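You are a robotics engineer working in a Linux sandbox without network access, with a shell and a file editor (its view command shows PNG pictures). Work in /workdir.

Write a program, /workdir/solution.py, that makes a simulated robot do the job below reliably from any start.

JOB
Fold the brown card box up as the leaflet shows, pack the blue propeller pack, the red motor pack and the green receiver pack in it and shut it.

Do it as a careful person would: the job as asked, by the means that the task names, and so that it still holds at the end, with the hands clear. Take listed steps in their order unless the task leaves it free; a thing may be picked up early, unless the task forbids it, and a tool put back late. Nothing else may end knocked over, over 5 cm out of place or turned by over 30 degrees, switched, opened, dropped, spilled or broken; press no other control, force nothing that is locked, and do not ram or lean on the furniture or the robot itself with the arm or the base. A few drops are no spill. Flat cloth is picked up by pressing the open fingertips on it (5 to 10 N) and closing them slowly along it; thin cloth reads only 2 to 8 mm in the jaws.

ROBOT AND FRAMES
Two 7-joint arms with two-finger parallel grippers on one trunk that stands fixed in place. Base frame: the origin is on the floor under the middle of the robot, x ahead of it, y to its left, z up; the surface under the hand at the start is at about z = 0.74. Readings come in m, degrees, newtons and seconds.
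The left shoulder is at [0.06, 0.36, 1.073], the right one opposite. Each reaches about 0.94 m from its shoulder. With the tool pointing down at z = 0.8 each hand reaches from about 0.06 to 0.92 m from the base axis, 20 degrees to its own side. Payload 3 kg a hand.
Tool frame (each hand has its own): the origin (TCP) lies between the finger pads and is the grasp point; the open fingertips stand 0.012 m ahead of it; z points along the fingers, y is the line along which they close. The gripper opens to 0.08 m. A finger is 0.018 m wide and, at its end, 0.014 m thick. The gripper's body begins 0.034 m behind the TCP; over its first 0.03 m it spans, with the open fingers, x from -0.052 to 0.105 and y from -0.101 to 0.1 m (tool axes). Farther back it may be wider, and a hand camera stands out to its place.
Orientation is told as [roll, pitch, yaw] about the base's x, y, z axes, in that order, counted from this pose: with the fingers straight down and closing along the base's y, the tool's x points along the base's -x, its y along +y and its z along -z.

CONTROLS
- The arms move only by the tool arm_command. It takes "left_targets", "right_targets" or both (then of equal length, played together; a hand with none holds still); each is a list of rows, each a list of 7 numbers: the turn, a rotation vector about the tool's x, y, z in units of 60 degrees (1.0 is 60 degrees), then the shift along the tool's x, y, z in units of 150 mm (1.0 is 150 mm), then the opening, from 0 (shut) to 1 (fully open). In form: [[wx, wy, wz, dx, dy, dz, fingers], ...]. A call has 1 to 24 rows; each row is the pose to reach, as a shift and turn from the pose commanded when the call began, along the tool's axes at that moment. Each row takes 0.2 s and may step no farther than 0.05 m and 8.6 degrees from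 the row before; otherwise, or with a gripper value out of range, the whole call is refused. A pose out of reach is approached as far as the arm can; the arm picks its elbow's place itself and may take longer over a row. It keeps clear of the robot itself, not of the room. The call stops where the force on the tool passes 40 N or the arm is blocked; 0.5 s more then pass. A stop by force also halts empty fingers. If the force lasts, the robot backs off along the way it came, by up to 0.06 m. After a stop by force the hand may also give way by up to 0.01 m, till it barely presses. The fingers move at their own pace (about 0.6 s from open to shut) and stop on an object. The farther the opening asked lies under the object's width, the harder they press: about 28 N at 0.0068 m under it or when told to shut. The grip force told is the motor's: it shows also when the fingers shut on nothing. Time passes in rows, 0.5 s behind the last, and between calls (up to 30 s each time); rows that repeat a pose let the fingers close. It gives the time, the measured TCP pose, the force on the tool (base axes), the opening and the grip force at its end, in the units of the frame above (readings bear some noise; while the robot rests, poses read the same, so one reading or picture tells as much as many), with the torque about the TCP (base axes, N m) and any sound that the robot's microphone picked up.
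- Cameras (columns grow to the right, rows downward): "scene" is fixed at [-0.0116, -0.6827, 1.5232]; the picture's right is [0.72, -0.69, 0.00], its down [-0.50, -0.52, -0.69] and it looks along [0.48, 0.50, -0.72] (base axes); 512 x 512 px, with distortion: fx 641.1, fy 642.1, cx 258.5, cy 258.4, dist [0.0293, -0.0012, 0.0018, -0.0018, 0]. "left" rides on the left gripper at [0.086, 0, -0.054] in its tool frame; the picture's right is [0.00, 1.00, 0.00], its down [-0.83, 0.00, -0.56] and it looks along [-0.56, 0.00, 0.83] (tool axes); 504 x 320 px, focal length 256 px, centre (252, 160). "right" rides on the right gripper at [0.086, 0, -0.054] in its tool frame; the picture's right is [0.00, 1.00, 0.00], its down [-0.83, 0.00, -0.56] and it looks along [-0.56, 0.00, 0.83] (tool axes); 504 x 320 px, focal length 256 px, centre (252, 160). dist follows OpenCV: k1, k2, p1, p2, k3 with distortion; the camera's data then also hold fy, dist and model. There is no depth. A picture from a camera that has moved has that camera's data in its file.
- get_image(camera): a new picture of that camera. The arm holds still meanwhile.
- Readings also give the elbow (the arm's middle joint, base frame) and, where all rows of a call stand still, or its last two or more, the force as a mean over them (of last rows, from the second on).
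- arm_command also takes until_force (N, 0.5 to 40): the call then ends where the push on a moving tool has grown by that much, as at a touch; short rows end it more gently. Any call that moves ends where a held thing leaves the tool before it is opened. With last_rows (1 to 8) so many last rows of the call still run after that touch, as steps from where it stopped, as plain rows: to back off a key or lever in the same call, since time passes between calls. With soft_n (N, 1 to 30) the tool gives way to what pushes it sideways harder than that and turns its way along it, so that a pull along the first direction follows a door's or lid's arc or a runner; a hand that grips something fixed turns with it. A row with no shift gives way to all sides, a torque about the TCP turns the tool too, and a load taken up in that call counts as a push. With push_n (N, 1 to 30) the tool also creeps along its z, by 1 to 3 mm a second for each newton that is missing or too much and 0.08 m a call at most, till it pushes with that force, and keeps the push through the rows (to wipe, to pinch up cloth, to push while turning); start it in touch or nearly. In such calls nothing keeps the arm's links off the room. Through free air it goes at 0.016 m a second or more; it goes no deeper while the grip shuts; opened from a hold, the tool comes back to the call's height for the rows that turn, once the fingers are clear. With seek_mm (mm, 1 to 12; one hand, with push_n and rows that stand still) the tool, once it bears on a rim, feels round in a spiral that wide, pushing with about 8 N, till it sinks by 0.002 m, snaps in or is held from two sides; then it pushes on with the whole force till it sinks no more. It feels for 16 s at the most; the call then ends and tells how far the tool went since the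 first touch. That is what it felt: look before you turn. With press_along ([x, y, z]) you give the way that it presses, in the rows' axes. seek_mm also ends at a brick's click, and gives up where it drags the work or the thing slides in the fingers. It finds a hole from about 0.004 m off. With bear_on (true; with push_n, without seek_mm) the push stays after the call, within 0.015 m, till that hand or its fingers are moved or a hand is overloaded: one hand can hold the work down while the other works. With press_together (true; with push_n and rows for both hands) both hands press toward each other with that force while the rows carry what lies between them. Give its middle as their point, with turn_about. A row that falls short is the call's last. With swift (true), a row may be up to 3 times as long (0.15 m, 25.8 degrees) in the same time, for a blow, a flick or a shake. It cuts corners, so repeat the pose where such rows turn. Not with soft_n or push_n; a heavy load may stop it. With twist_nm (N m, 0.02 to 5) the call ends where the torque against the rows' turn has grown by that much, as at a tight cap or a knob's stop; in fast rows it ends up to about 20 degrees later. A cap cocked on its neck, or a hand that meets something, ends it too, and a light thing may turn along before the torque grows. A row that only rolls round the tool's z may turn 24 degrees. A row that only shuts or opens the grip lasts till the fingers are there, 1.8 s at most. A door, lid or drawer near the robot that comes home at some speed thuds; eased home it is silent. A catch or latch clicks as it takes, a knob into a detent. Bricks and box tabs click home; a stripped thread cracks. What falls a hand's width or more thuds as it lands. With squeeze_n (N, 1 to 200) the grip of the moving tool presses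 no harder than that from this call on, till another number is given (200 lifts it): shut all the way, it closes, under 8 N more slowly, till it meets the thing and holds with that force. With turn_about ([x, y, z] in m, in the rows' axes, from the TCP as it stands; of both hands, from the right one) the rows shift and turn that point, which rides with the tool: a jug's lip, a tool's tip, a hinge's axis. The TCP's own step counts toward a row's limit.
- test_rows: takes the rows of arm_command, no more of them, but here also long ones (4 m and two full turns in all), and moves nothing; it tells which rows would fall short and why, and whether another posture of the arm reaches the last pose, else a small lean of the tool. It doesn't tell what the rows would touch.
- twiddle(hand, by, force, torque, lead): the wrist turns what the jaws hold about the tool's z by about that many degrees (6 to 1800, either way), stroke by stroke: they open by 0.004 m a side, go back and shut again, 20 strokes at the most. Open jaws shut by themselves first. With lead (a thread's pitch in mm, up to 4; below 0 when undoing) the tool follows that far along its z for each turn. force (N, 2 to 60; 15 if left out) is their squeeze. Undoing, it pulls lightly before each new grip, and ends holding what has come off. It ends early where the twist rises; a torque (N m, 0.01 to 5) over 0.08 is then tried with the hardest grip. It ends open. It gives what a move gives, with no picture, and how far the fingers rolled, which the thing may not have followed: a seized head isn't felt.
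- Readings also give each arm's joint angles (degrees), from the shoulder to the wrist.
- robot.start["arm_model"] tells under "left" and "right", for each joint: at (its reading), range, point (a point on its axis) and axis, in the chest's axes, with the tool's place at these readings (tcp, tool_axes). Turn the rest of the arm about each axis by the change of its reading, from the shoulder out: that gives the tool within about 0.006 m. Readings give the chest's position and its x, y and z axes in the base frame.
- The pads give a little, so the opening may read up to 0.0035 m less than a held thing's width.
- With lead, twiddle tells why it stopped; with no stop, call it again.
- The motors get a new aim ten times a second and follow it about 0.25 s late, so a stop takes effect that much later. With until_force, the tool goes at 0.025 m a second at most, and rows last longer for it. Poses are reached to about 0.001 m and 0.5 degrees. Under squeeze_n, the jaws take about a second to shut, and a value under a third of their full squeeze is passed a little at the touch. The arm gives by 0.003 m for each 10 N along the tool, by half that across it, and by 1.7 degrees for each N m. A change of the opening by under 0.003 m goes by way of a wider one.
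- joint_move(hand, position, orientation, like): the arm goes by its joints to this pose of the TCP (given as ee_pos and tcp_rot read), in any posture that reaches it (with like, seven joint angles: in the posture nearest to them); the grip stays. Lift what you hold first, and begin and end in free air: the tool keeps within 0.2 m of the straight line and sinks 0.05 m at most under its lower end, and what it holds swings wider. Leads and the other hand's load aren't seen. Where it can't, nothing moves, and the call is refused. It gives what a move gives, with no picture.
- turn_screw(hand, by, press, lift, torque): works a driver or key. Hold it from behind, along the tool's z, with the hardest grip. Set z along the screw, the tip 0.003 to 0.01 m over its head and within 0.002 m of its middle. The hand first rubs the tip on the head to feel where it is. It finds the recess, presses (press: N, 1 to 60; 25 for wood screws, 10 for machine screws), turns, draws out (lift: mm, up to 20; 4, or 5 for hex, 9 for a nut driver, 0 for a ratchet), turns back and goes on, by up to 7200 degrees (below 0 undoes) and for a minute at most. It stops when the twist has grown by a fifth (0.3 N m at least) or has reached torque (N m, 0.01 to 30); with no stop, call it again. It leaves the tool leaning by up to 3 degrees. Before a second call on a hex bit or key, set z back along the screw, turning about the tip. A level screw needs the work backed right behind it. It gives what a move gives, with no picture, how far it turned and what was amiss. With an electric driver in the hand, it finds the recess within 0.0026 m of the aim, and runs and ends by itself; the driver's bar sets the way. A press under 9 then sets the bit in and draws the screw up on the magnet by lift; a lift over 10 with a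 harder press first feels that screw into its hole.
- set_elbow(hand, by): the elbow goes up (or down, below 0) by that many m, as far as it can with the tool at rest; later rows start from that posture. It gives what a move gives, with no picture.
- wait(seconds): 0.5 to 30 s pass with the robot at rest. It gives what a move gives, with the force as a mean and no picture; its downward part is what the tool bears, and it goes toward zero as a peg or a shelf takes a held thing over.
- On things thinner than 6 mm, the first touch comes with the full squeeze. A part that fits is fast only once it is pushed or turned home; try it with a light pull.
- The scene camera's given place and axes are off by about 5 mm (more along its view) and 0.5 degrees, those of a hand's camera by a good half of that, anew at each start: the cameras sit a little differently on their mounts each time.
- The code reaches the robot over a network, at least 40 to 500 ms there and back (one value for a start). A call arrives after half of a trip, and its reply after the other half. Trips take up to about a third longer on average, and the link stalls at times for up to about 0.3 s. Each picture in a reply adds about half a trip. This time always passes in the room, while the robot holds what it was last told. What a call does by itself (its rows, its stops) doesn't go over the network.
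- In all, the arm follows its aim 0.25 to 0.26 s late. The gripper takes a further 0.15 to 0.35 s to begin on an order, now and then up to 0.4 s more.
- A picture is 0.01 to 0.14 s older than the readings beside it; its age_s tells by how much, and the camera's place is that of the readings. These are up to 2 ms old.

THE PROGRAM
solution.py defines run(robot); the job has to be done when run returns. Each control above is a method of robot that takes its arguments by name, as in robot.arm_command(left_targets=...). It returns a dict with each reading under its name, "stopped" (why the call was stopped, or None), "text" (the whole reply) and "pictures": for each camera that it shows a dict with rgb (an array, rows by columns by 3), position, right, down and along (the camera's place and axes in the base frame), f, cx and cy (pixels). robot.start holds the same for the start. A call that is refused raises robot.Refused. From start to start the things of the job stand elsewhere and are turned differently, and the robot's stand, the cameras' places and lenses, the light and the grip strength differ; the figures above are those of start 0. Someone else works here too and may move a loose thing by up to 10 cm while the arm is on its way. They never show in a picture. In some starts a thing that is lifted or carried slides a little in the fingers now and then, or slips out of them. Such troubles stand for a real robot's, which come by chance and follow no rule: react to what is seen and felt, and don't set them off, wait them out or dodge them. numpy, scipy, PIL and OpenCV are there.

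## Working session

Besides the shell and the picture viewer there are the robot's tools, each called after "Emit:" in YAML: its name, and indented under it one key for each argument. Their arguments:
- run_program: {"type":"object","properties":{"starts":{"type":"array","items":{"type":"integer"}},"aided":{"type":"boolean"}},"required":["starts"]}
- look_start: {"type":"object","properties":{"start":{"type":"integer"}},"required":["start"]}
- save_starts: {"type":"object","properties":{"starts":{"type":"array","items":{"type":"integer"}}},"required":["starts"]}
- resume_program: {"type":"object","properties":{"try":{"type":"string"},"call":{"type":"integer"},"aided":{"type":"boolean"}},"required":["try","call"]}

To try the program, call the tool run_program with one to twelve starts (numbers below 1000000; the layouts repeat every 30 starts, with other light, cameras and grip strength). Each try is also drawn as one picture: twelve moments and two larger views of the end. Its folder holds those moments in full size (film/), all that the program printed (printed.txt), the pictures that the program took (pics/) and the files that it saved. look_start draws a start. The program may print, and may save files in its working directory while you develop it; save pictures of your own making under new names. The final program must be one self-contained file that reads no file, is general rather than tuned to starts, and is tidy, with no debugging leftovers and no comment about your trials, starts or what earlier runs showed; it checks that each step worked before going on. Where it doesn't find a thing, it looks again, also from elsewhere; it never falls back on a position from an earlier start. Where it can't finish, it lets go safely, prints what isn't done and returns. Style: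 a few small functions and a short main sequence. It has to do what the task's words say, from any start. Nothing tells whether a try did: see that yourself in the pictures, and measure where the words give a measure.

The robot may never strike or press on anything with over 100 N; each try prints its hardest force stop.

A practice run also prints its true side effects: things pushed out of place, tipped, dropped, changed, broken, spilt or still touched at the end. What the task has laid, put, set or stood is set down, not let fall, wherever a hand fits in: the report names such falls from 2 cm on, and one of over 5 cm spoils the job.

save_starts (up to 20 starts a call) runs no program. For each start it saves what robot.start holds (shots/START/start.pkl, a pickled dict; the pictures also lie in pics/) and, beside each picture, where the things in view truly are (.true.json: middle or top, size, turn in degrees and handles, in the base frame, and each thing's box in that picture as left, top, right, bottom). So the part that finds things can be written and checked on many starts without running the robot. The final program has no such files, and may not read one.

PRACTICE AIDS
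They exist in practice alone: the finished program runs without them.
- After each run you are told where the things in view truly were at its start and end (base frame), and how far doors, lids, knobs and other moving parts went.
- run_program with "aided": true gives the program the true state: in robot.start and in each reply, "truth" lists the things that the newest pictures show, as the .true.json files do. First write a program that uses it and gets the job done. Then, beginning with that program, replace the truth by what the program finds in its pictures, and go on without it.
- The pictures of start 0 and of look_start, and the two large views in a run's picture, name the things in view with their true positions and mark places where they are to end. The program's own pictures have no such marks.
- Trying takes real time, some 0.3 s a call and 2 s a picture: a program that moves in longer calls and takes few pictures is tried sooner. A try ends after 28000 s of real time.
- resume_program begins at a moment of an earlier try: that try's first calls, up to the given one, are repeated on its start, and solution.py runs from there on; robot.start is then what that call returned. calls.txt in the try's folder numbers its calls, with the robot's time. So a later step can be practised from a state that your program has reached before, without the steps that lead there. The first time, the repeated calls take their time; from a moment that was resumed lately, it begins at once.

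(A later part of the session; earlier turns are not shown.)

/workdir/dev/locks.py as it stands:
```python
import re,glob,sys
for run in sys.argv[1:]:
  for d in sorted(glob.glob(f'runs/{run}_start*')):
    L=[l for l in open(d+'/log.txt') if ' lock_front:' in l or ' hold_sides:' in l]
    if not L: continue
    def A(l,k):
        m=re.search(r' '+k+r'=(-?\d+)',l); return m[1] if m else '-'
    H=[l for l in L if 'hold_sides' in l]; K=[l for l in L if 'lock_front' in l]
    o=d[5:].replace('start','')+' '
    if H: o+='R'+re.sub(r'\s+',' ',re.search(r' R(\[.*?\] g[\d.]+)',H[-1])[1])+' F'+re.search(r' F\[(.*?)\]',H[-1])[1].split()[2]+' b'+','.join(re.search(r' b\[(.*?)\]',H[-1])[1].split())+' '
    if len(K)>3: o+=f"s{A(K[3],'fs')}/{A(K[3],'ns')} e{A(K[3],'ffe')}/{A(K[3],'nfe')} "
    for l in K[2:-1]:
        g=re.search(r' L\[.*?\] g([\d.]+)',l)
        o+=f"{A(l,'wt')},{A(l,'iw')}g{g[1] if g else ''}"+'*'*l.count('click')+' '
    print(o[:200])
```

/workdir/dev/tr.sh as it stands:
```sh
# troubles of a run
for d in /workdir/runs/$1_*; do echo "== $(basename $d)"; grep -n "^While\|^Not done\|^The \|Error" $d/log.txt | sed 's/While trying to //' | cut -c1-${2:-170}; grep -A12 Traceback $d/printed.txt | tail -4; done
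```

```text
truly, parts that move: brown card box left side turns from 90 (shut) to 0 (open) degrees: -0 at the start, -0 to 126.4 on the way, 64.1 at the end; brown card box left front ear turns from 90 (shut) to 0 (open) degrees: -0 at the start, -0 to 166.1 on the way, 91 at the end; brown card box left back ear turns from 90 (shut) to 0 (open) degrees: 0 at the start, 0 to 167.2 on the way, 90.2 at the end; brown card box front wall turns from 90 (shut) to 0 (open) degrees: -0 at the start, -0.3 to 90.1 on the way, 41.1 at the end; brown card box back wall turns from 90 (shut) to 0 (open) degrees: -0 at the start, -1.9 to 0.5 on the way, 0.1 at the end; brown card box wall top turns from 90 (shut) to 0 (open) degrees: -0 at the start, -0.2 to 80.1 on the way, 44.7 at the end; brown card box inner wall turns from 90 (shut) to 0 (open) degrees: 0 at the start, 0 to 110.6 on the way, 64.8 at the end; brown card box left lid wing turns from 90 (shut) to 0 (open) degrees: 0 at the start, 0 to 0.3 on the way, 0.3 at the end

start 20: the program ran to its end; ended at 747 s after 346 calls; force stops 0; side effects: none; picture: runs/104_start20/film.png
truly, at the start (base frame, m): brown card box middle [0.521, -0.066, 0.741], turned 177.0 degrees; blue propeller pack middle [0.441, 0.222, 0.749], turned -28.0 degrees; brown card box inside top [0.521, -0.067, 0.743], turned 177.0 degrees; red motor pack middle [0.543, 0.202, 0.75], turned 21.0 degrees; green receiver pack middle [0.697, 0.177, 0.748], turned 95.0 degrees; box leaflet middle [0.749, -0.12, 0.873], turned -90.0 degrees; brown card box left side middle [0.618, -0.07, 0.741], turned to -0.0 degrees (shut 90.0, open 0.0); brown card box left back ear middle [0.613, -0.181, 0.741], turned to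 0.0 degrees (shut 90.0, open 0.0); brown card box inner wall middle [0.529, 0.104, 0.741], turned to 0.0 degrees (shut 90.0, open 0.0); brown card box wall top middle [0.527, 0.075, 0.741], turned to -0.0 degrees (shut 90.0, open 0.0); brown card box back wall middle [0.516, -0.178, 0.741], turned to -0.0 degrees (shut 90.0, open 0.0); brown card box left front ear middle [0.623, 0.043, 0.741], turned to -0.0 degrees (shut 90.0, open 0.0); brown card box left lid wing middle [0.598, -0.292, 0.741], turned to 0.0 degrees (shut 90.0, open 0.0); brown card box front wall middle [0.526, 0.047, 0.741], turned to -0.0 degrees (shut 90.0, open 0.0); brown card box right front ear middle [0.429, 0.051, 0.741], turned to -0.0 degrees (shut 90.0, open 0.0); brown card box lid middle [0.512, -0.285, 0.741], turned to 0.0 degrees (shut 90.0, open 0.0)
truly, at the end (base frame, m): brown card box middle [0.467, -0.066, 0.741], turned 177.0 degrees; brown card box wall top middle [0.471, 0.018, 0.793], turned to 89.0 degrees (shut 90.0, open 0.0); brown card box lid flap middle [0.471, 0.01, 0.771], turned to 87.1 degrees (shut 90.0, open 0.0); brown card box front wall middle [0.471, 0.021, 0.767], turned to 89.4 degrees (shut 90.0, open 0.0); brown card box inner wall middle [0.471, 0.014, 0.767], turned to 90.2 degrees (shut 90.0, open 0.0); brown card box lid middle [0.467, -0.073, 0.792], turned to 92.6 degrees (shut 90.0, open 0.0); brown card box left lid wing middle [0.534, -0.073, 0.772], turned to 88.5 degrees (shut 90.0, open 0.0); brown card box left side middle [0.539, -0.069, 0.767], turned to 89.3 degrees (shut 90.0, open 0.0); brown card box back wall middle [0.463, -0.153, 0.767], turned to 87.5 degrees (shut 90.0, open 0.0); brown card box right lid wing middle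 [0.399, -0.066, 0.772], turned to 88.0 degrees (shut 90.0, open 0.0); brown card box right side middle [0.396, -0.062, 0.767], turned to 89.9 degrees (shut 90.0, open 0.0); brown card box right back ear middle [0.42, -0.147, 0.767], turned to 89.5 degrees (shut 90.0, open 0.0); box leaflet middle [0.749, -0.12, 0.873], turned -90.0 degrees
truly, parts that move: brown card box left side turns from 90 (shut) to 0 (open) degrees: -0 at the start, -0 to 127.2 on the way, 89.3 at the end; brown card box left back ear turns from 90 (shut) to 0 (open) degrees: 0 at the start, 0 to 166.5 on the way, 89.5 at the end; brown card box inner wall turns from 90 (shut) to 0 (open) degrees: 0 at the start, 0 to 105 on the way, 90.2 at the end; brown card box wall top turns from 90 (shut) to 0 (open) degrees: -0 at the start, -0.1 to 96.1 on the way, 89 at the end; brown card box back wall turns from 90 (shut) to 0 (open) degrees: -0 at the start, -0.5 to 90.5 on the way, 87.5 at the end; brown card box left front ear turns from 90 (shut) to 0 (open) degrees: -0 at the start, -0 to 166.3 on the way, 89.6 at the end; brown card box left lid wing turns from 90 (shut) to 0 (open) degrees: 0 at the start, 0 to 172 on the way, 88.5 at the end; brown card box front wall turns from 90 (shut) to 0 (open) degrees: -0 at the start, -0.4 to 90.5 on the way, 89.4 at the end

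start 21: the program ran to its end; ended at 744 s after 343 calls; force stops 0; side effects: none; picture: runs/104_start21/film.png
truly, at the start (base frame, m): brown card box middle [0.545, -0.087, 0.741], turned -173.0 degrees; blue propeller pack middle [0.489, 0.167, 0.749], turned 72.0 degrees; brown card box inside top [0.545, -0.089, 0.743], turned -173.0 degrees; red motor pack middle [0.595, 0.175, 0.75], turned -23.0 degrees; green receiver pack middle [0.718, 0.115, 0.748], turned -127.0 degrees; brown card box back wall middle [0.558, -0.199, 0.741], turned to -0.0 degrees (shut 90.0, open 0.0); brown card box right back ear middle [0.461, -0.21, 0.741], turned to 0.0 degrees (shut 90.0, open 0.0); brown card box left back ear middle [0.654, -0.187, 0.741], turned to 0.0 degrees (shut 90.0, open 0.0); brown card box right side middle [0.448, -0.099, 0.741], turned to -0.0 degrees (shut 90.0, open 0.0); brown card box lid middle [0.57, -0.305, 0.741], turned to 0.0 degrees (shut 90.0, open 0.0); brown card box left side middle [0.641, -0.076, 0.741], turned to -0.0 degrees (shut 90.0, open 0.0); brown card box right lid wing middle [0.485, -0.318, 0.741], turned to 0.0 degrees (shut 90.0, open 0.0); brown card box left lid wing middle [0.657, -0.298, 0.741], turned to 0.0 degrees (shut 90.0, open 0.0); box leaflet middle [0.799, -0.17, 0.873], turned -90.0 degrees; brown card box front wall middle [0.531, 0.024, 0.741], turned to -0.0 degrees (shut 90.0, open 0.0); brown card box right front ear middle [0.435, 0.013, 0.741], turned to -0.0 degrees (shut 90.0, open 0.0)
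truly, at the end (base frame, m): brown card box middle [0.525, -0.051, 0.741], turned 177.0 degrees; brown card box wall top middle [0.529, 0.033, 0.793], turned to 82.4 degrees (shut 90.0, open 0.0); brown card box lid flap middle [0.529, 0.024, 0.773], turned to 87.7 degrees (shut 90.0, open 0.0); brown card box inner wall middle [0.529, 0.029, 0.768], turned to 96.7 degrees (shut 90.0, open 0.0); brown card box front wall middle [0.53, 0.036, 0.767], turned to 89.5 degrees (shut 90.0, open 0.0); brown card box lid middle [0.525, -0.058, 0.793], turned to 91.9 degrees (shut 90.0, open 0.0); brown card box left lid wing middle [0.593, -0.058, 0.774], turned to 87.8 degrees (shut 90.0, open 0.0); brown card box back wall middle [0.521, -0.138, 0.767], turned to 87.5 degrees (shut 90.0, open 0.0); brown card box left side middle [0.597, -0.054, 0.767], turned to 89.2 degrees (shut 90.0, open 0.0); brown card box right lid wing middle [0.457, -0.051, 0.774], turned to 88.2 degrees (shut 90.0, open 0.0); brown card box right side middle [0.454, -0.047, 0.767], turned to 90.7 degrees (shut 90.0, open 0.0); box leaflet middle [0.799, -0.17, 0.873], turned -90.0 degrees; label carton middle [0.833, -0.225, 1.249], turned -94.0 degrees; lens carton middle [0.833, -0.141, 1.247], turned -89.0 degrees; skid carton middle [0.833, -0.053, 1.255], turned -92.0 degrees; light switch middle [0.886, 0.21, 1.15], turned to 9.0 degrees (shut -9.0, open 9.0)
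truly, parts that move: brown card box back wall turns from 90 (shut) to 0 (open) degrees: -0 at the start, -0.5 to 90.5 on the way, 87.5 at the end; brown card box right back ear turns from 90 (shut) to 0 (open) degrees: 0 at the start, 0 to 168.5 on the way, 89.5 at the end; brown card box left back ear turns from 90 (shut) to 0 (open) degrees: 0 at the start, 0 to 168.5 on the way, 89.5 at the end; brown card box right side turns from 90 (shut) to 0 (open) degrees: -0 at the start, -0.1 to 126.5 on the way, 90.7 at the end; brown card box lid turns from 90 (shut) to 0 (open) degrees: 0 at the start, -1.6 to 91.9 on the way, 91.9 at the end; brown card box left side turns from 90 (shut) to 0 (open) degrees: -0 at the start, -0 to 125.8 on the way, 89.2 at the end; brown card box right lid wing turns from 90 (shut) to 0 (open) degrees: 0 at the start, 0 to 171.6 on the way, 88.2 at the end; brown card box left lid wing turns from 90 (shut) to 0 (open) degrees: 0 at the start, 0 to 167.8 on the way, 87.8 at the end

start 22: the program ran to its end; ended at 793 s after 339 calls; force stops 1, the hardest at 40 N; side effects: none; picture: runs/104_start22/film.png
truly, at the start (base frame, m): brown card box middle [0.466, -0.149, 0.741], turned -166.0 degrees; blue propeller pack middle [0.423, 0.122, 0.749], turned 79.0 degrees; brown card box inside top [0.466, -0.151, 0.743], turned -166.0 degrees; red motor pack middle [0.538, 0.129, 0.75], turned 14.0 degrees; green receiver pack middle [0.645, 0.027, 0.748], turned 81.0 degrees; brown card box back wall middle [0.494, -0.258, 0.741], turned to -0.0 degrees (shut 90.0, open 0.0); brown card box left back ear middle [0.587, -0.233, 0.741], turned to 0.0 degrees (shut 90.0, open 0.0); brown card box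 right back ear middle [0.4, -0.281, 0.741], turned to 0.0 degrees (shut 90.0, open 0.0); brown card box lid middle [0.52, -0.361, 0.741], turned to 0.0 degrees (shut 90.0, open 0.0); brown card box left side middle [0.56, -0.125, 0.741], turned to -0.0 degrees (shut 90.0, open 0.0); box leaflet middle [0.75, -0.248, 0.873], turned -90.0 degrees; brown card box right side middle [0.372, -0.173, 0.741], turned to -0.0 degrees (shut 90.0, open 0.0); brown card box left lid wing middle [0.605, -0.343, 0.741], turned to 0.0 degrees (shut 90.0, open 0.0); brown card box right lid wing middle [0.437, -0.386, 0.741], turned to 0.0 degrees (shut 90.0, open 0.0); brown card box front wall middle [0.438, -0.04, 0.741], turned to -0.0 degrees (shut 90.0, open 0.0); lens carton middle [0.783, -0.191, 1.247], turned -89.0 degrees
truly, at the end (base frame, m): brown card box middle [0.471, -0.086, 0.741], turned 178.0 degrees; brown card box wall top middle [0.474, -0.003, 0.792], turned to 93.9 degrees (shut 90.0, open 0.0); brown card box lid flap middle [0.474, -0.011, 0.772], turned to 87.3 degrees (shut 90.0, open 0.0); brown card box front wall middle [0.474, 0.0, 0.767], turned to 89.5 degrees (shut 90.0, open 0.0); brown card box inner wall middle [0.474, -0.007, 0.767], turned to 85.3 degrees (shut 90.0, open 0.0); brown card box lid middle [0.471, -0.094, 0.793], turned to 92.3 degrees (shut 90.0, open 0.0); brown card box left lid wing middle [0.539, -0.092, 0.773], turned to 88.8 degrees (shut 90.0, open 0.0); brown card box back wall middle [0.469, -0.174, 0.767], turned to 87.5 degrees (shut 90.0, open 0.0); brown card box left side middle [0.543, -0.089, 0.767], turned to 90.3 degrees (shut 90.0, open 0.0); brown card box right lid wing middle [0.404, -0.088, 0.773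], turned to 88.5 degrees (shut 90.0, open 0.0); brown card box right side middle [0.4, -0.084, 0.767], turned to 90.8 degrees (shut 90.0, open 0.0); box leaflet middle [0.75, -0.248, 0.873], turned -90.0 degrees; bearing carton middle [0.783, -0.012, 1.243], turned -87.0 degrees; label carton middle [0.783, -0.275, 1.249], turned -94.0 degrees; lens carton middle [0.783, -0.191, 1.247], turned -89.0 degrees; light switch middle [0.836, 0.16, 1.15], turned to 9.0 degrees (shut -9.0, open 9.0)
truly, parts that move: brown card box back wall turns from 90 (shut) to 0 (open) degrees: -0 at the start, -0.7 to 90.5 on the way, 87.5 at the end; brown card box left back ear turns from 90 (shut) to 0 (open) degrees: 0 at the start, 0 to 167 on the way, 89.5 at the end; brown card box right back ear turns from 90 (shut) to 0 (open) degrees: 0 at the start, 0 to 167.3 on the way, 89.5 at the end; brown card box lid turns from 90 (shut) to 0 (open) degrees: 0 at the start, -1.3 to 92.3 on the way, 92.3 at the end; brown card box left side turns from 90 (shut) to 0 (open) degrees: -0 at the start, -0 to 127.4 on the way, 90.3 at the end; brown card box right side turns from 90 (shut) to 0 (open) degrees: -0 at the start, -0.1 to 124.9 on the way, 90.8 at the end; brown card box left lid wing turns from 90 (shut) to 0 (open) degrees: 0 at the start, 0 to 172 on the way, 88.8 at the end; brown card box right lid wing turns from 90 (shut) to 0 (open) degrees: 0 at the start, 0 to 171.3 on the way, 88.5 at the end

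start 24: the program ran to its end; ended at 903 s after 381 calls; force stops 9, the hardest at 46 N; side effects: none; picture: runs/104_start24/film.png
truly, at the start (base frame, m): brown card box middle [0.5, -0.171, 0.741], turned 161.0 degrees; blue propeller pack middle [0.406, 0.07, 0.749], turned 73.0 degrees; brown card box inside top [0.5, -0.173, 0.743], turned 161.0 degrees; red motor pack middle [0.489, 0.074, 0.75], turned -103.0 degrees; green receiver pack middle [0.578, 0.103, 0.748], turned -74.0 degrees; box leaflet middle [0.749, -0.22, 0.873], turned -90.0 degrees; brown card box inner wall middle [0.557, -0.011, 0.741], turned to 0.0 degrees (shut 90.0, open 0.0); label carton middle [0.783, -0.275, 1.249], turned -94.0 degrees; brown card box left back ear middle [0.555, -0.309, 0.741], turned to 0.0 degrees (shut 90.0, open 0.0); lens carton middle [0.783, -0.191, 1.247], turned -89.0 degrees; brown card box left side middle [0.592, -0.203, 0.741], turned to 0.0 degrees (shut 90.0, open 0.0); brown card box wall top middle [0.547, -0.038, 0.741], turned to 0.0 degrees (shut 90.0, open 0.0); brown card box back wall middle [0.463, -0.277, 0.741], turned to 0.0 degrees (shut 90.0, open 0.0); brown card box right front ear middle [0.446, -0.033, 0.741], turned to -0.0 degrees (shut 90.0, open 0.0); lamp strip carton middle [0.783, -0.367, 1.262], turned -87.0 degrees; brown card box front wall middle [0.538, -0.065, 0.741], turned to -0.0 degrees (shut 90.0, open 0.0)
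truly, at the end (base frame, m): brown card box middle [0.468, -0.071, 0.741], turned 175.0 degrees; brown card box lid flap middle [0.474, 0.002, 0.813], turned to 89.4 degrees (shut 90.0, open 0.0); brown card box wall top middle [0.474, 0.013, 0.792], turned to 93.6 degrees (shut 90.0, open 0.0); brown card box lid middle [0.467, -0.082, 0.813], turned to 79.4 degrees (shut 90.0, open 0.0); brown card box front wall middle [0.475, 0.016, 0.767], turned to 89.4 degrees (shut 90.0, open 0.0); brown card box left lid wing middle [0.535, -0.079, 0.794], turned to 87.8 degrees (shut 90.0, open 0.0); brown card box right lid wing middle [0.4, -0.068, 0.794], turned to 88.5 degrees (shut 90.0, open 0.0); brown card box back wall middle [0.461, -0.159, 0.767], turned to 86.2 degrees (shut 90.0, open 0.0); brown card box left side middle [0.539, -0.076, 0.767], turned to 89.7 degrees (shut 90.0, open 0.0); brown card box right side middle [0.396, -0.065, 0.767], turned to 89.7 degrees (shut 90.0, open 0.0); box leaflet middle [0.749, -0.227, 0.873], turned -89.0 degrees; label carton middle [0.783, -0.275, 1.249], turned -94.0 degrees; lens carton middle [0.783, -0.191, 1.247], turned -89.0 degrees; lamp strip carton middle [0.783, -0.367, 1.262], turned -87.0 degrees
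truly, parts that move: brown card box inner wall turns from 90 (shut) to 0 (open) degrees: 0 at the start, 0 to 110.2 on the way, 85.5 at the end; brown card box left back ear turns from 90 (shut) to 0 (open) degrees: 0 at the start, 0 to 165.7 on the way, 89.4 at the end; brown card box left side turns from 90 (shut) to 0 (open) degrees: 0 at the start, 0 to 123.6 on the way, 89.7 at the end; brown card box wall top turns from 90 (shut) to 0 (open) degrees: 0 at the start, -0.2 to 97.4 on the way, 93.6 at the end; brown card box back wall turns from 90 (shut) to 0 (open) degrees: 0 at the start, -1.1 to 90.5 on the way, 86.2 at the end; brown card box right front ear turns from 90 (shut) to 0 (open) degrees: -0 at the start, -0 to 172 on the way, 89.6 at the end; brown card box front wall turns from 90 (shut) to 0 (open) degrees: -0 at the start, -0.7 to 90.5 on the way, 89.4 at the end; brown card box right back ear turns from 90 (shut) to 0 (open) degrees: 0 at the start, 0 to 163.6 on the way, 89.4 at the end

start 25: the program ran to its end; ended at 735 s after 342 calls; force stops 0; side effects: none; picture: runs/104_start25/film.png
truly, at the start (base frame, m): brown card box middle [0.498, -0.179, 0.741], turned 167.0 degrees; blue propeller pack middle [0.423, 0.072, 0.749], turned -144.0 degrees; brown card box inside top [0.498, -0.181, 0.743], turned 167.0 degrees; red motor pack middle [0.651, 0.061, 0.75], turned -60.0 degrees; green receiver pack middle [0.533, 0.141, 0.748], turned -84.0 degrees; brown card box left back ear middle [0.568, -0.309, 0.741], turned to 0.0 degrees (shut 90.0, open 0.0); brown card box back wall middle [0.473, -0.288, 0.741], turned to -0.0 degrees (shut 90.0, open 0.0); brown card box left lid wing middle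 [0.533, -0.415, 0.741], turned to 0.0 degrees (shut 90.0, open 0.0); brown card box lid middle [0.449, -0.393, 0.741], turned to 0.0 degrees (shut 90.0, open 0.0); brown card box left side middle [0.593, -0.2, 0.741], turned to -0.0 degrees (shut 90.0, open 0.0); brown card box right back ear middle [0.379, -0.266, 0.741], turned to 0.0 degrees (shut 90.0, open 0.0); brown card box inner wall middle [0.536, -0.013, 0.741], turned to 0.0 degrees (shut 90.0, open 0.0); box leaflet middle [0.749, -0.22, 0.873], turned -90.0 degrees; brown card box right lid wing middle [0.364, -0.377, 0.741], turned to 0.0 degrees (shut 90.0, open 0.0); brown card box wall top middle [0.529, -0.041, 0.741], turned to -0.0 degrees (shut 90.0, open 0.0); brown card box lid flap middle [0.427, -0.493, 0.741], turned to 0.0 degrees (shut 90.0, open 0.0)
truly, at the end (base frame, m): brown card box middle [0.467, -0.083, 0.741], turned 179.0 degrees; brown card box wall top middle [0.469, 0.001, 0.792], turned to 93.3 degrees (shut 90.0, open 0.0); brown card box lid flap middle [0.469, -0.007, 0.773], turned to 87.6 degrees (shut 90.0, open 0.0); brown card box front wall middle [0.47, 0.004, 0.767], turned to 89.5 degrees (shut 90.0, open 0.0); brown card box inner wall middle [0.469, -0.003, 0.767], turned to 85.9 degrees (shut 90.0, open 0.0); brown card box lid middle [0.467, -0.09, 0.793], turned to 91.9 degrees (shut 90.0, open 0.0); brown card box left lid wing middle [0.535, -0.088, 0.774], turned to 88.1 degrees (shut 90.0, open 0.0); brown card box left side middle [0.539, -0.084, 0.767], turned to 89.5 degrees (shut 90.0, open 0.0); brown card box back wall middle [0.465, -0.17, 0.767], turned to 87.5 degrees (shut 90.0, open 0.0); brown card box right lid wing middle [0.4, -0.085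, 0.774], turned to 88.2 degrees (shut 90.0, open 0.0); brown card box right side middle [0.396, -0.081, 0.767], turned to 90.2 degrees (shut 90.0, open 0.0); box leaflet middle [0.749, -0.22, 0.873], turned -90.0 degrees; label carton middle [0.783, -0.275, 1.249], turned -94.0 degrees
truly, parts that move: brown card box left back ear turns from 90 (shut) to 0 (open) degrees: 0 at the start, 0 to 165.7 on the way, 89.4 at the end; brown card box back wall turns from 90 (shut) to 0 (open) degrees: -0 at the start, -0.4 to 90.5 on the way, 87.5 at the end; brown card box left lid wing turns from 90 (shut) to 0 (open) degrees: 0 at the start, 0 to 172 on the way, 88.1 at the end; brown card box lid turns from 90 (shut) to 0 (open) degrees: 0 at the start, -1.4 to 91.9 on the way, 91.9 at the end; brown card box left side turns from 90 (shut) to 0 (open) degrees: -0 at the start, -0 to 125.6 on the way, 89.5 at the end; brown card box right back ear turns from 90 (shut) to 0 (open) degrees: 0 at the start, 0 to 166.7 on the way, 89.5 at the end; brown card box inner wall turns from 90 (shut) to 0 (open) degrees: 0 at the start, 0 to 97.5 on the way, 85.9 at the end; brown card box right lid wing turns from 90 (shut) to 0 (open) degrees: 0 at the start, 0 to 171.9 on the way, 88.2 at the end

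start 26: the program ran to its end; ended at 795 s after 363 calls; force stops 2, the hardest at 40 N; side effects: none; picture: runs/104_start26/film.png
truly, at the start (base frame, m): brown card box middle [0.44, -0.206, 0.741], turned 165.0 degrees; blue propeller pack middle [0.53, 0.113, 0.749], turned -64.0 degrees; brown card box inside top [0.439, -0.208, 0.743], turned 165.0 degrees; red motor pack middle [0.627, 0.075, 0.75], turned 32.0 degrees; green receiver pack middle [0.351, 0.115, 0.748], turned 41.0 degrees; lens carton middle [0.733, -0.191, 1.247], turned -89.0 degrees; box leaflet middle [0.699, -0.22, 0.873], turned -90.0 degrees; brown card box left side middle [0.534, -0.231, 0.741], turned to -0.0 degrees (shut 90.0, open 0.0); brown card box left back ear middle [0.505, -0.339, 0.741], turned to 0.0 degrees (shut 90.0, open 0.0); brown card box back wall middle [0.411, -0.315, 0.741], turned to -0.0 degrees (shut 90.0, open 0.0); brown card box left front ear middle [0.562, -0.122, 0.741], turned to -0.0 degrees (shut 90.0, open 0.0); brown card box front wall middle [0.468, -0.097, 0.741], turned to -0.0 degrees (shut 90.0, open 0.0); brown card box right side middle [0.346, -0.181, 0.741], turned to -0.0 degrees (shut 90.0, open 0.0); brown card box wall top middle [0.476, -0.069, 0.741], turned to -0.0 degrees (shut 90.0, open 0.0); brown card box right back ear middle [0.318, -0.289, 0.741], turned to 0.0 degrees (shut 90.0, open 0.0); brown card box inner wall middle [0.483, -0.042, 0.741], turned to 0.0 degrees (shut 90.0, open 0.0)
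truly, at the end (base frame, m): brown card box middle [0.42, -0.068, 0.741], turned 179.0 degrees; brown card box wall top middle [0.422, 0.015, 0.792], turned to 92.7 degrees (shut 90.0, open 0.0); brown card box lid flap middle [0.422, 0.007, 0.772], turned to 87.4 degrees (shut 90.0, open 0.0); brown card box lid middle [0.42, -0.075, 0.793], turned to 92.2 degrees (shut 90.0, open 0.0); brown card box front wall middle [0.422, 0.019, 0.767], turned to 89.5 degrees (shut 90.0, open 0.0); brown card box inner wall middle [0.422, 0.011, 0.767], turned to 86.5 degrees (shut 90.0, open 0.0); brown card box left lid wing middle [0.488, -0.073, 0.773], turned to 88.6 degrees (shut 90.0, open 0.0); brown card box left side middle [0.492, -0.07, 0.767], turned to 89.5 degrees (shut 90.0, open 0.0); brown card box right lid wing middle [0.353, -0.071, 0.773], turned to 88.6 degrees (shut 90.0, open 0.0); brown card box back wall middle [0.419, -0.156, 0.767], turned to 87.5 degrees (shut 90.0, open 0.0); brown card box right side middle [0.349, -0.067, 0.767], turned to 90.0 degrees (shut 90.0, open 0.0); box leaflet middle [0.699, -0.22, 0.873], turned -90.0 degrees; lens carton middle [0.733, -0.191, 1.247], turned -89.0 degrees
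truly, parts that move: brown card box left side turns from 90 (shut) to 0 (open) degrees: -0 at the start, -0 to 125.7 on the way, 89.5 at the end; brown card box left back ear turns from 90 (shut) to 0 (open) degrees: 0 at the start, 0 to 168.2 on the way, 89.4 at the end; brown card box back wall turns from 90 (shut) to 0 (open) degrees: -0 at the start, -0.9 to 90.5 on the way, 87.5 at the end; brown card box left front ear turns from 90 (shut) to 0 (open) degrees: -0 at the start, -0 to 166.6 on the way, 89.6 at the end; brown card box front wall turns from 90 (shut) to 0 (open) degrees: -0 at the start, -0.3 to 90.5 on the way, 89.5 at the end; brown card box right side turns from 90 (shut) to 0 (open) degrees: -0 at the start, -0 to 128.1 on the way, 90 at the end; brown card box wall top turns from 90 (shut) to 0 (open) degrees: -0 at the start, -0.1 to 97.5 on the way, 92.7 at the end; brown card box right back ear turns from 90 (shut) to 0 (open) degrees: 0 at the start, 0 to 168.3 on the way, 89.5 at the end

start 28: the program ran to its end; ended at 732 s after 338 calls; force stops 0; side effects: none; picture: runs/104_start28/film.png
truly, at the start (base frame, m): brown card box middle [0.46, -0.112, 0.741], turned 174.0 degrees; blue propeller pack middle [0.463, 0.225, 0.749], turned 30.0 degrees; brown card box inside top [0.46, -0.114, 0.743], turned 174.0 degrees; red motor pack middle [0.473, 0.139, 0.75], turned 149.0 degrees; green receiver pack middle [0.575, 0.101, 0.748], turned 113.0 degrees; box leaflet middle [0.751, -0.156, 0.873], turned -90.0 degrees; brown card box left back ear middle [0.545, -0.234, 0.741], turned to 0.0 degrees (shut 90.0, open 0.0); brown card box left lid wing middle [0.523, -0.343, 0.741], turned to 0.0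 degrees (shut 90.0, open 0.0); brown card box left side middle [0.556, -0.123, 0.741], turned to -0.0 degrees (shut 90.0, open 0.0); brown card box back wall middle [0.448, -0.224, 0.741], turned to -0.0 degrees (shut 90.0, open 0.0); brown card box lid middle [0.437, -0.331, 0.741], turned to 0.0 degrees (shut 90.0, open 0.0); brown card box inner wall middle [0.477, 0.056, 0.741], turned to 0.0 degrees (shut 90.0, open 0.0); brown card box wall top middle [0.474, 0.028, 0.741], turned to -0.0 degrees (shut 90.0, open 0.0); brown card box left front ear middle [0.568, -0.011, 0.741], turned to -0.0 degrees (shut 90.0, open 0.0); brown card box lid flap middle [0.426, -0.432, 0.741], turned to 0.0 degrees (shut 90.0, open 0.0); brown card box front wall middle [0.471, -0.001, 0.741], turned to -0.0 degrees (shut 90.0, open 0.0)
truly, at the end (base frame, m): brown card box middle [0.471, -0.081, 0.741], turned 179.0 degrees; brown card box wall top middle [0.472, 0.003, 0.793], turned to 84.4 degrees (shut 90.0, open 0.0); brown card box lid flap middle [0.472, -0.006, 0.773], turned to 87.5 degrees (shut 90.0, open 0.0); brown card box inner wall middle [0.472, -0.001, 0.768], turned to 94.7 degrees (shut 90.0, open 0.0); brown card box front wall middle [0.472, 0.006, 0.767], turned to 89.5 degrees (shut 90.0, open 0.0); brown card box lid middle [0.471, -0.088, 0.793], turned to 92.2 degrees (shut 90.0, open 0.0); brown card box left lid wing middle [0.538, -0.085, 0.773], turned to 88.0 degrees (shut 90.0, open 0.0); brown card box left side middle [0.543, -0.082, 0.767], turned to 89.2 degrees (shut 90.0, open 0.0); brown card box back wall middle [0.47, -0.169, 0.767], turned to 87.5 degrees (shut 90.0, open 0.0); brown card box right lid wing middle [0.403, -0.084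, 0.773], turned to 89.0 degrees (shut 90.0, open 0.0); brown card box right side middle [0.4, -0.08, 0.767], turned to 90.5 degrees (shut 90.0, open 0.0); box leaflet middle [0.751, -0.156, 0.873], turned -90.0 degrees
truly, parts that move: brown card box left back ear turns from 90 (shut) to 0 (open) degrees: 0 at the start, 0 to 167.2 on the way, 89.6 at the end; brown card box left lid wing turns from 90 (shut) to 0 (open) degrees: 0 at the start, 0 to 171.2 on the way, 88 at the end; brown card box left side turns from 90 (shut) to 0 (open) degrees: -0 at the start, -0 to 124.5 on the way, 89.2 at the end; brown card box back wall turns from 90 (shut) to 0 (open) degrees: -0 at the start, -0.5 to 90.5 on the way, 87.5 at the end; brown card box lid turns from 90 (shut) to 0 (open) degrees: 0 at the start, -1.4 to 92.2 on the way, 92.2 at the end; brown card box inner wall turns from 90 (shut) to 0 (open) degrees: 0 at the start, 0 to 109.2 on the way, 94.7 at the end; brown card box wall top turns from 90 (shut) to 0 (open) degrees: -0 at the start, -0.2 to 96 on the way, 84.4 at the end; brown card box left front ear turns from 90 (shut) to 0 (open) degrees: -0 at the start, -0 to 167.4 on the way, 89.6 at the end

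start 29: the program ran to its end; ended at 974 s after 426 calls; force stops 7, the hardest at 56 N; side effects: none; picture: runs/104_start29/film.png
truly, at the start (base frame, m): brown card box middle [0.458, -0.207, 0.741], turned -174.0 degrees; blue propeller pack middle [0.398, 0.103, 0.749], turned -32.0 degrees; brown card box inside top [0.459, -0.209, 0.743], turned -174.0 degrees; red motor pack middle [0.412, 0.029, 0.75], turned -174.0 degrees; green receiver pack middle [0.527, 0.074, 0.748], turned -71.0 degrees; brown card box back wall middle [0.471, -0.319, 0.741], turned to -0.0 degrees (shut 90.0, open 0.0); label carton middle [0.733, -0.275, 1.249], turned -94.0 degrees; brown card box right back ear middle [0.375, -0.329, 0.741], turned to 0.0 degrees (shut 90.0, open 0.0); brown card box right side middle [0.362, -0.218, 0.741], turned to -0.0 degrees (shut 90.0, open 0.0); lens carton middle [0.733, -0.191, 1.247], turned -89.0 degrees; skid carton middle [0.733, -0.103, 1.255], turned -92.0 degrees; brown card box left back ear middle [0.567, -0.307, 0.741], turned to 0.0 degrees (shut 90.0, open 0.0); box leaflet middle [0.701, -0.237, 0.873], turned -90.0 degrees; brown card box left side middle [0.555, -0.196, 0.741], turned to -0.0 degrees (shut 90.0, open 0.0); brown card box lid middle [0.483, -0.425, 0.741], turned to 0.0 degrees (shut 90.0, open 0.0); brown card box right lid wing middle [0.397, -0.438, 0.741], turned to 0.0 degrees (shut 90.0, open 0.0)
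truly, at the end (base frame, m): brown card box middle [0.426, -0.05, 0.741], turned 179.0 degrees; blue propeller pack middle [0.423, -0.088, 0.752], turned -1.0 degrees; brown card box inside top [0.426, -0.052, 0.743], turned 179.0 degrees; red motor pack middle [0.462, -0.018, 0.753], turned 178.0 degrees; green receiver pack middle [0.401, -0.019, 0.751], turned -2.0 degrees; brown card box lid flap middle [0.424, -0.117, 0.952], turned to 46.7 degrees (shut 90.0, open 0.0); brown card box lid middle [0.423, -0.152, 0.861], turned to 50.8 degrees (shut 90.0, open 0.0); brown card box left lid wing middle [0.492, -0.133, 0.86], turned to 85.2 degrees (shut 90.0, open 0.0); brown card box wall top middle [0.428, 0.033, 0.792], turned to 90.8 degrees (shut 90.0, open 0.0); brown card box right lid wing middle [0.355, -0.13, 0.86], turned to 85.6 degrees (shut 90.0, open 0.0); brown card box front wall middle [0.428, 0.036, 0.767], turned to 89.4 degrees (shut 90.0, open 0.0); brown card box inner wall middle [0.428, 0.029, 0.767], turned to 88.4 degrees (shut 90.0, open 0.0); brown card box left side middle [0.497, -0.052, 0.767], turned to 89.4 degrees (shut 90.0, open 0.0); brown card box back wall middle [0.423, -0.153, 0.762], turned to 51.3 degrees (shut 90.0, open 0.0); brown card box left back ear middle [0.467, -0.134, 0.767], turned to 90.5 degrees (shut 90.0, open 0.0); brown card box right side middle [0.354, -0.049, 0.767], turned to 89.6 degrees (shut 90.0, open 0.0)
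truly, parts that move: brown card box back wall turns from 90 (shut) to 0 (open) degrees: -0 at the start, -0.4 to 90.5 on the way, 51.3 at the end; brown card box right back ear turns from 90 (shut) to 0 (open) degrees: 0 at the start, 0 to 167 on the way, 90 at the end; brown card box right side turns from 90 (shut) to 0 (open) degrees: -0 at the start, -0.1 to 127.4 on the way, 89.6 at the end; brown card box left back ear turns from 90 (shut) to 0 (open) degrees: 0 at the start, 0 to 167.2 on the way, 90.5 at the end; brown card box left side turns from 90 (shut) to 0 (open) degrees: -0 at the start, -0 to 126.6 on the way, 89.4 at the end; brown card box lid turns from 90 (shut) to 0 (open) degrees: 0 at the start, -0.7 to 88.2 on the way, 50.8 at the end; brown card box right lid wing turns from 90 (shut) to 0 (open) degrees: 0 at the start, 0 to 172 on the way, 85.6 at the end; brown card box inner wall turns from 90 (shut) to 0 (open) degrees: 0 at the start, 0 to 109.5 on the way, 88.4 at the end

start 12: the program ran to its end; ended at 780 s after 357 calls; force stops 1, the hardest at 40 N; side effects: none; picture: runs/104_start12/film.png
truly, at the start (base frame, m): brown card box middle [0.364, -0.151, 0.741], turned -167.0 degrees; blue propeller pack middle [0.595, 0.117, 0.749], turned -24.0 degrees; brown card box inside top [0.364, -0.153, 0.743], turned -167.0 degrees; red motor pack middle [0.38, 0.115, 0.75], turned 64.0 degrees; green receiver pack middle [0.476, 0.095, 0.748], turned -102.0 degrees; box leaflet middle [0.649, -0.22, 0.873], turned -90.0 degrees; brown card box left back ear middle [0.483, -0.238, 0.741], turned to 0.0 degrees (shut 90.0, open 0.0); brown card box left side middle [0.458, -0.129, 0.741], turned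 to -0.0 degrees (shut 90.0, open 0.0); label carton middle [0.683, -0.275, 1.249], turned -94.0 degrees; brown card box left lid wing middle [0.498, -0.349, 0.741], turned to 0.0 degrees (shut 90.0, open 0.0); brown card box back wall middle [0.389, -0.261, 0.741], turned to -0.0 degrees (shut 90.0, open 0.0); brown card box lid middle [0.413, -0.365, 0.741], turned to 0.0 degrees (shut 90.0, open 0.0); brown card box left front ear middle [0.433, -0.02, 0.741], turned to -0.0 degrees (shut 90.0, open 0.0); brown card box right back ear middle [0.294, -0.282, 0.741], turned to 0.0 degrees (shut 90.0, open 0.0); brown card box front wall middle [0.338, -0.042, 0.741], turned to -0.0 degrees (shut 90.0, open 0.0); brown card box right side middle [0.269, -0.173, 0.741], turned to -0.0 degrees (shut 90.0, open 0.0)
truly, at the end (base frame, m): brown card box middle [0.369, 0.034, 0.741], turned 179.0 degrees; brown card box wall top middle [0.371, 0.118, 0.792], turned to 94.1 degrees (shut 90.0, open 0.0); brown card box lid flap middle [0.371, 0.109, 0.774], turned to 87.8 degrees (shut 90.0, open 0.0); brown card box front wall middle [0.371, 0.121, 0.767], turned to 89.5 degrees (shut 90.0, open 0.0); brown card box inner wall middle [0.371, 0.114, 0.767], turned to 85.1 degrees (shut 90.0, open 0.0); brown card box lid middle [0.369, 0.027, 0.794], turned to 91.8 degrees (shut 90.0, open 0.0); brown card box left lid wing middle [0.436, 0.029, 0.774], turned to 88.3 degrees (shut 90.0, open 0.0); brown card box left side middle [0.441, 0.032, 0.767], turned to 89.7 degrees (shut 90.0, open 0.0); brown card box back wall middle [0.367, -0.053, 0.767], turned to 87.4 degrees (shut 90.0, open 0.0); brown card box right lid wing middle [0.301, 0.032, 0.774], turned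 to 88.3 degrees (shut 90.0, open 0.0); brown card box right side middle [0.297, 0.036, 0.767], turned to 89.7 degrees (shut 90.0, open 0.0); box leaflet middle [0.649, -0.22, 0.873], turned -90.0 degrees; label carton middle [0.683, -0.275, 1.249], turned -94.0 degrees
truly, parts that move: brown card box left back ear turns from 90 (shut) to 0 (open) degrees: 0 at the start, 0 to 167.2 on the way, 89.4 at the end; brown card box left side turns from 90 (shut) to 0 (open) degrees: -0 at the start, -0 to 127.9 on the way, 89.7 at the end; brown card box left lid wing turns from 90 (shut) to 0 (open) degrees: 0 at the start, 0 to 172 on the way, 88.3 at the end; brown card box back wall turns from 90 (shut) to 0 (open) degrees: -0 at the start, -0.4 to 90.5 on the way, 87.4 at the end; brown card box lid turns from 90 (shut) to 0 (open) degrees: 0 at the start, -1.4 to 91.8 on the way, 91.8 at the end; brown card box left front ear turns from 90 (shut) to 0 (open) degrees: -0 at the start, -0 to 166.4 on the way, 89.6 at the end; brown card box right back ear turns from 90 (shut) to 0 (open) degrees: 0 at the start, 0 to 165.1 on the way, 89.4 at the end; brown card box front wall turns from 90 (shut) to 0 (open) degrees: -0 at the start, -0.3 to 90.4 on the way, 89.5 at the end
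```

```bash
cd /workdir; bash dev/tr.sh 104 150; python3 dev/locks.py 104 | sed -E 's/R\[[^]]*\] //; s/ e-\/-//' | cut -c1-190; grep -c unwind runs/104_*/log.txt | tr '\n' ' '; grep -h "leant on" runs/104_*/log.txt | wc -l
```

```text
== 104_start0
331:The box is folded, packed and shut.
== 104_start12
328:The box is folded, packed and shut.
== 104_start17
296:The box is folded, packed and shut.
== 104_start18
155:lock the front wall: the front wall's tabs did not click home
167:lock the front wall: a move was stopped: stopped in row 6 (left hand): the force on the tool passed its limit at 52 N (the readings are from after
175:The job is not finished: could not lock the front wall
== 104_start20
282:pack the blue propeller pack: the blue propeller pack slipped out of the fingers
319:The box is folded, packed and shut.
== 104_start21
316:The box is folded, packed and shut.
== 104_start22
313:The box is folded, packed and shut.
== 104_start24
11:lay the blank straight: the red motor pack is not in the fingers
327:shut the lid: a move was stopped: stopped in row 8 (left hand): the force on the tool passed its limit at 42 N (the readings are from after the st
336:shut the lid: a move was stopped: stopped in row 9 (left hand): the force on the tool passed its limit at 45 N (the readings are from after the st
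346:shut the lid: a move was stopped: stopped in row 8 (left hand): the force on the tool passed its limit at 43 N (the readings are from after the st
355:The job is not finished: could not shut the lid
== 104_start25
315:The box is folded, packed and shut.
== 104_start26
335:The box is folded, packed and shut.
== 104_start28
312:The box is folded, packed and shut.
== 104_start29
40:lay the blank straight: the blue propeller pack slipped out of the fingers
374:shut the lid: a move was stopped: stopped in row 7 (right hand): the force on the tool passed its limit at 56 N (the readings are from after the s
386:shut the lid: a move was stopped: stopped in row 8 (right hand): the force on the tool passed its limit at 50 N (the readings are from after the s
395:The job is not finished: could not shut the lid
104_0 g25.7 F17 b0,0,-1 s92/90 98,48g36.3 78,91g16.4 75,94g15.6 85,95g9.5** 86,95g9.7 
104_12 g23.2 F19 b1,0,0 s91/91 97,48g35.9 68,112g8.8 69,109g10.8 69,109g10.2 72,109g9.1 71,109g9.1 81,99g9.7** 
104_17 g22.2 F16 b0,0,0 s92/91 98,48g36.7 79,89g16.6 76,93g16.1 74,95g16.1 72,108g9.0 89,91g10.1** 
104_18 g25.1 F25 b0,0,0 s92/92 80,68g36.3 70,111g9.2 69,111g9.4 69,111g9.7 70,111g9.3 70,104g13.0 70,107g11.4 70,107g11.5 70,107g11.5 70,108g10.8 70,108g11.1 70,108g28.3 39,62g
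104_20 g22.7 F14 b1,0,-1 s89/89 96,49g36.1 75,105g8.9 79,102g10.2 81,100g10.3** 
104_21 g22.5 F15 b0,0,0 s90/91 97,46g36.4 70,110g8.9 80,100g9.5** 
104_22 g27.9 F17 b1,-1,-1 s91/91 98,48g36.7 70,110g8.9 71,110g9.1 81,99g9.6** 
104_24 g24.0 F21 b0,0,-1 s89/92 97,47g36.3 70,110g8.8 70,108g10.4 70,109g10.4 70,110g8.8 70,109g10.2 72,108g9.3 84,96g9.9** 
104_25 g22.1 F16 b0,-1,0 s92/91 97,48g36.2 83,82g18.2 80,86g17.9 78,87g17.8 78,88g17.8 82,98g10.0** 83,97g9.9 
104_26 g25.6 F22 b1,0,0 s92/91 98,47g36.5 87,76g19.7 86,78g19.4 84,80g19.1 82,82g19.1 82,83g19.1 77,91g16.9 76,93g16.3 70,107g11.6 70,109g10.4 75,106g9.0 85,95g11.1** 
104_28 g22.4 F15 b0,0,0 s89/89 96,48g35.8 71,109g9.1 80,100g9.8 82,98g10.0** 
104_29 g23.3 F16 b-1,0,0 s92/89 97,49g36.6 71,110g9.1 73,107g10.3 80,100g10.4** 
runs/104_start0/log.txt:2 runs/104_start12/log.txt:1 runs/104_start17/log.txt:0 runs/104_start18/log.txt:2 runs/104_start20/log.txt:0 runs/104_start21/log.txt:0 runs/104_start22/log.txt:0 runs/104_start24/log.txt:0 runs/104_start25/log.txt:0 runs/104_start26/log.txt:0 runs/104_start28/log.txt:0 runs/104_start29/log.txt:1 0
```

```bash
cd /workdir; f(){ grep -E "$2" runs/104_start$1/log.txt | sed -E 's/  +/ /g; s/\[ /[/g; s/ \]/]/g; s/lock_front://; s/stopped in row/STOP/; s/the force on the tool passed its limit//' | cut -c1-${3:-170}; }; f 18 "lock_front|hold_sides" | head -15;  echo; f 26 "lock_front" | tail -n +3 | head -9
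```

```text
[156] hold_sides:367 R[0.6 -83.6 44.3] g26.5/0 F[-3 0 24] b[0 -1 -1]1 fs=92 FW=37 wt=19 iw=3 ns=92 
[157] 383 L[0.4 131.7 90.3] g59.8/0 F[0 1 0] rF[-3 0 23] b[0 -1 -1]1 fs=92 FW=77 wt=26 iw=6 ns=92 
[158] 384 L[-0.4 70. 56.7] g60.0/0 F[1 1 2] rF[0 0 23] b[0 -1 -1]1 fs=92 FW=90 wt=69 iw=21 ns=92 
[159] 386 L[0.5 73. 17.6] g36.3/0 F[0 -1 2] rF[-1 0 26] b[0 -1 -1]1 fs=92 FW=88 wt=80 iw=68 ns=92 
[160] 387 L[0.2 85.8 16.5] g9.2/22 F[0 2 1] R[1.1 -84. 44.7] g23.5/0 F[1 0 15] b[1 2 -1]-0 fs=92 FW=90 wt=70 iw=111 ns=92 
[161] 393 L[0. 86.1 13.3] g9.4/3 F[-1 -5 3] R[0.8 -83.8 44.7] g23.5/0 F[0 0 15] b[1 2 -1]-0 fs=92 FW=90 wt=69 iw=111 ns=92 
[162] 393 L[-0.2 85.8 10.1] g9.7/2 F[-1 0 12] R[0.8 -83.6 44.9] g23.1/0 F[1 0 12] b[1 2 -1]-0 fs=92 FW=90 wt=69 iw=111 ns=92 
[163] 393 L[-0.1 85.9 10.] g9.3/22 F[-4 -1 15] R[0.4 -84.2 45.7] g23.1/0 F[1 0 5] b[1 2 -1]-0 fs=92 FW=90 wt=70 iw=111 ns=92 
[164] 393 L[0.2 83.9 9.8] g13.0/13 F[-3 -3 22] R[0.2 -84.3 45.9] g23.2/0 F[1 0 6] b[1 2 -1]-0 fs=92 FW=90 wt=70 iw=104 ns=91 
[165] 393 L[0.4 85.4 9.5] g11.4/22 F[-2 -2 15] R[0.7 -83.5 52.1] g23.8/0 F[0 0 0] b[1 2 1]-0 t1 fs=91 FW=90 bw=-1 wt=70 iw=107 ns=91 
[166] 393 L[0.7 85.4 9.6] g11.5/7 F[-4 -1 22] R[0.2 -83.6 52.4] g23.8/0 F[0 0 0] b[1 2 0]-0 t1 fs=91 FW=90 wt=70 iw=107 ns=91 
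[167] 393 L[0.9 85.4 9.5] g11.5/7 F[-5 0 27] R[0.1 -83.4 52.3] g23.8/0 F[0 0 0] b[1 2 0]-0 t1 fs=91 FW=90 wt=70 iw=107 ns=91 
[168] 393 L[1. 85.8 9.6] g10.8/22 F[-2 -2 21] R[0.2 -83.5 52.2] g23.8/0 F[0 0 0] b[1 3 1]-0 t1 fs=91 FW=90 bw=-1 wt=70 iw=108 ns=91 
[169] 393 L[1.2 85.8 9.6] g11.1/1 F[-3 -2 26] R[0.1 -83.5 52.2] g23.8/0 F[0 0 0] b[1 3 0]-0 t1 fs=91 FW=90 bw=-1 wt=70 iw=108 ns=90 
[170] 394 L[0.8 88. 10.2] g28.3/0 F[0 -2 5] b[1 4 2]-0 t2 fs=90 FW=90 bw=-2 wt=70 iw=108 ns=90 

[156] 386 L[-0.2 71. 17.4] g36.5/1 F[0 -2 2] rF[-1 0 20] b[1 -1 0]-0 fs=92 FW=88 ns=92 wt=98 nbe=94 iw=47 
[157] 387 L[0.6 81. 17.6] g19.7/20 F[0 -6 2] R[3. -82.8 45.] g23.6/0 F[1 0 15] b[2 3 0]-0 fs=92 FW=89 ns=91 wt=87 iw=76 
[158] 393 L[1.1 80.9 16.6] g19.4/20 F[-5 7 13] R[3. -82.8 45.] g23.6/0 F[1 0 14] b[2 3 0]-0 fs=92 FW=89 ns=91 wt=86 iw=78 
[159] 393 L[1.2 80.7 16.6] g19.1/19 F[-6 7 28] R[2.5 -82.7 45.5] g23.3/0 F[2 -1 11] b[2 3 0]-0 fs=92 FW=90 ns=91 wt=84 iw=80 
[160] 393 L[1.3 80.7 16.5] g19.1/19 F[-8 4 30] R[1.7 -82.4 46.2] g23.9/0 F[2 -1 7] b[2 3 0]-0 fs=92 FW=90 ns=90 wt=82 iw=82 
[161] 393 L[1.4 80.8 15.7] g19.1/19 F[-7 0 34] R[1.6 -82.4 46.2] g23.9/0 F[2 0 7] b[2 3 0]-0 fs=92 FW=90 ns=90 wt=82 iw=83 
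[162] 393 L[1.5 81.5 15.5] g16.9/23 F[-5 -1 25] R[0.9 -83.1 52.] g24.0/0 F[0 0 0] b[2 3 0]-0 fs=88 FW=90 ns=89 wt=77 iw=91 
[163] 393 L[1.5 81.8 15.5] g16.3/21 F[-7 0 33] R[0.8 -83.2 52.] g24.0/0 F[0 0 0] b[2 3 0]-0 fs=88 FW=90 ns=88 wt=76 iw=93 
[164] 393 L[2.1 82.6 14.1] g11.6/16 F[0 -1 1] R[1.3 -83.5 51.7] g24.0/0 F[0 0 1] b[3 0 0]-0 fs=88 FW=90 ns=88 wt=70 iw=107 ['STOP 4 (left hand):  at 40 N (the readings ar
```

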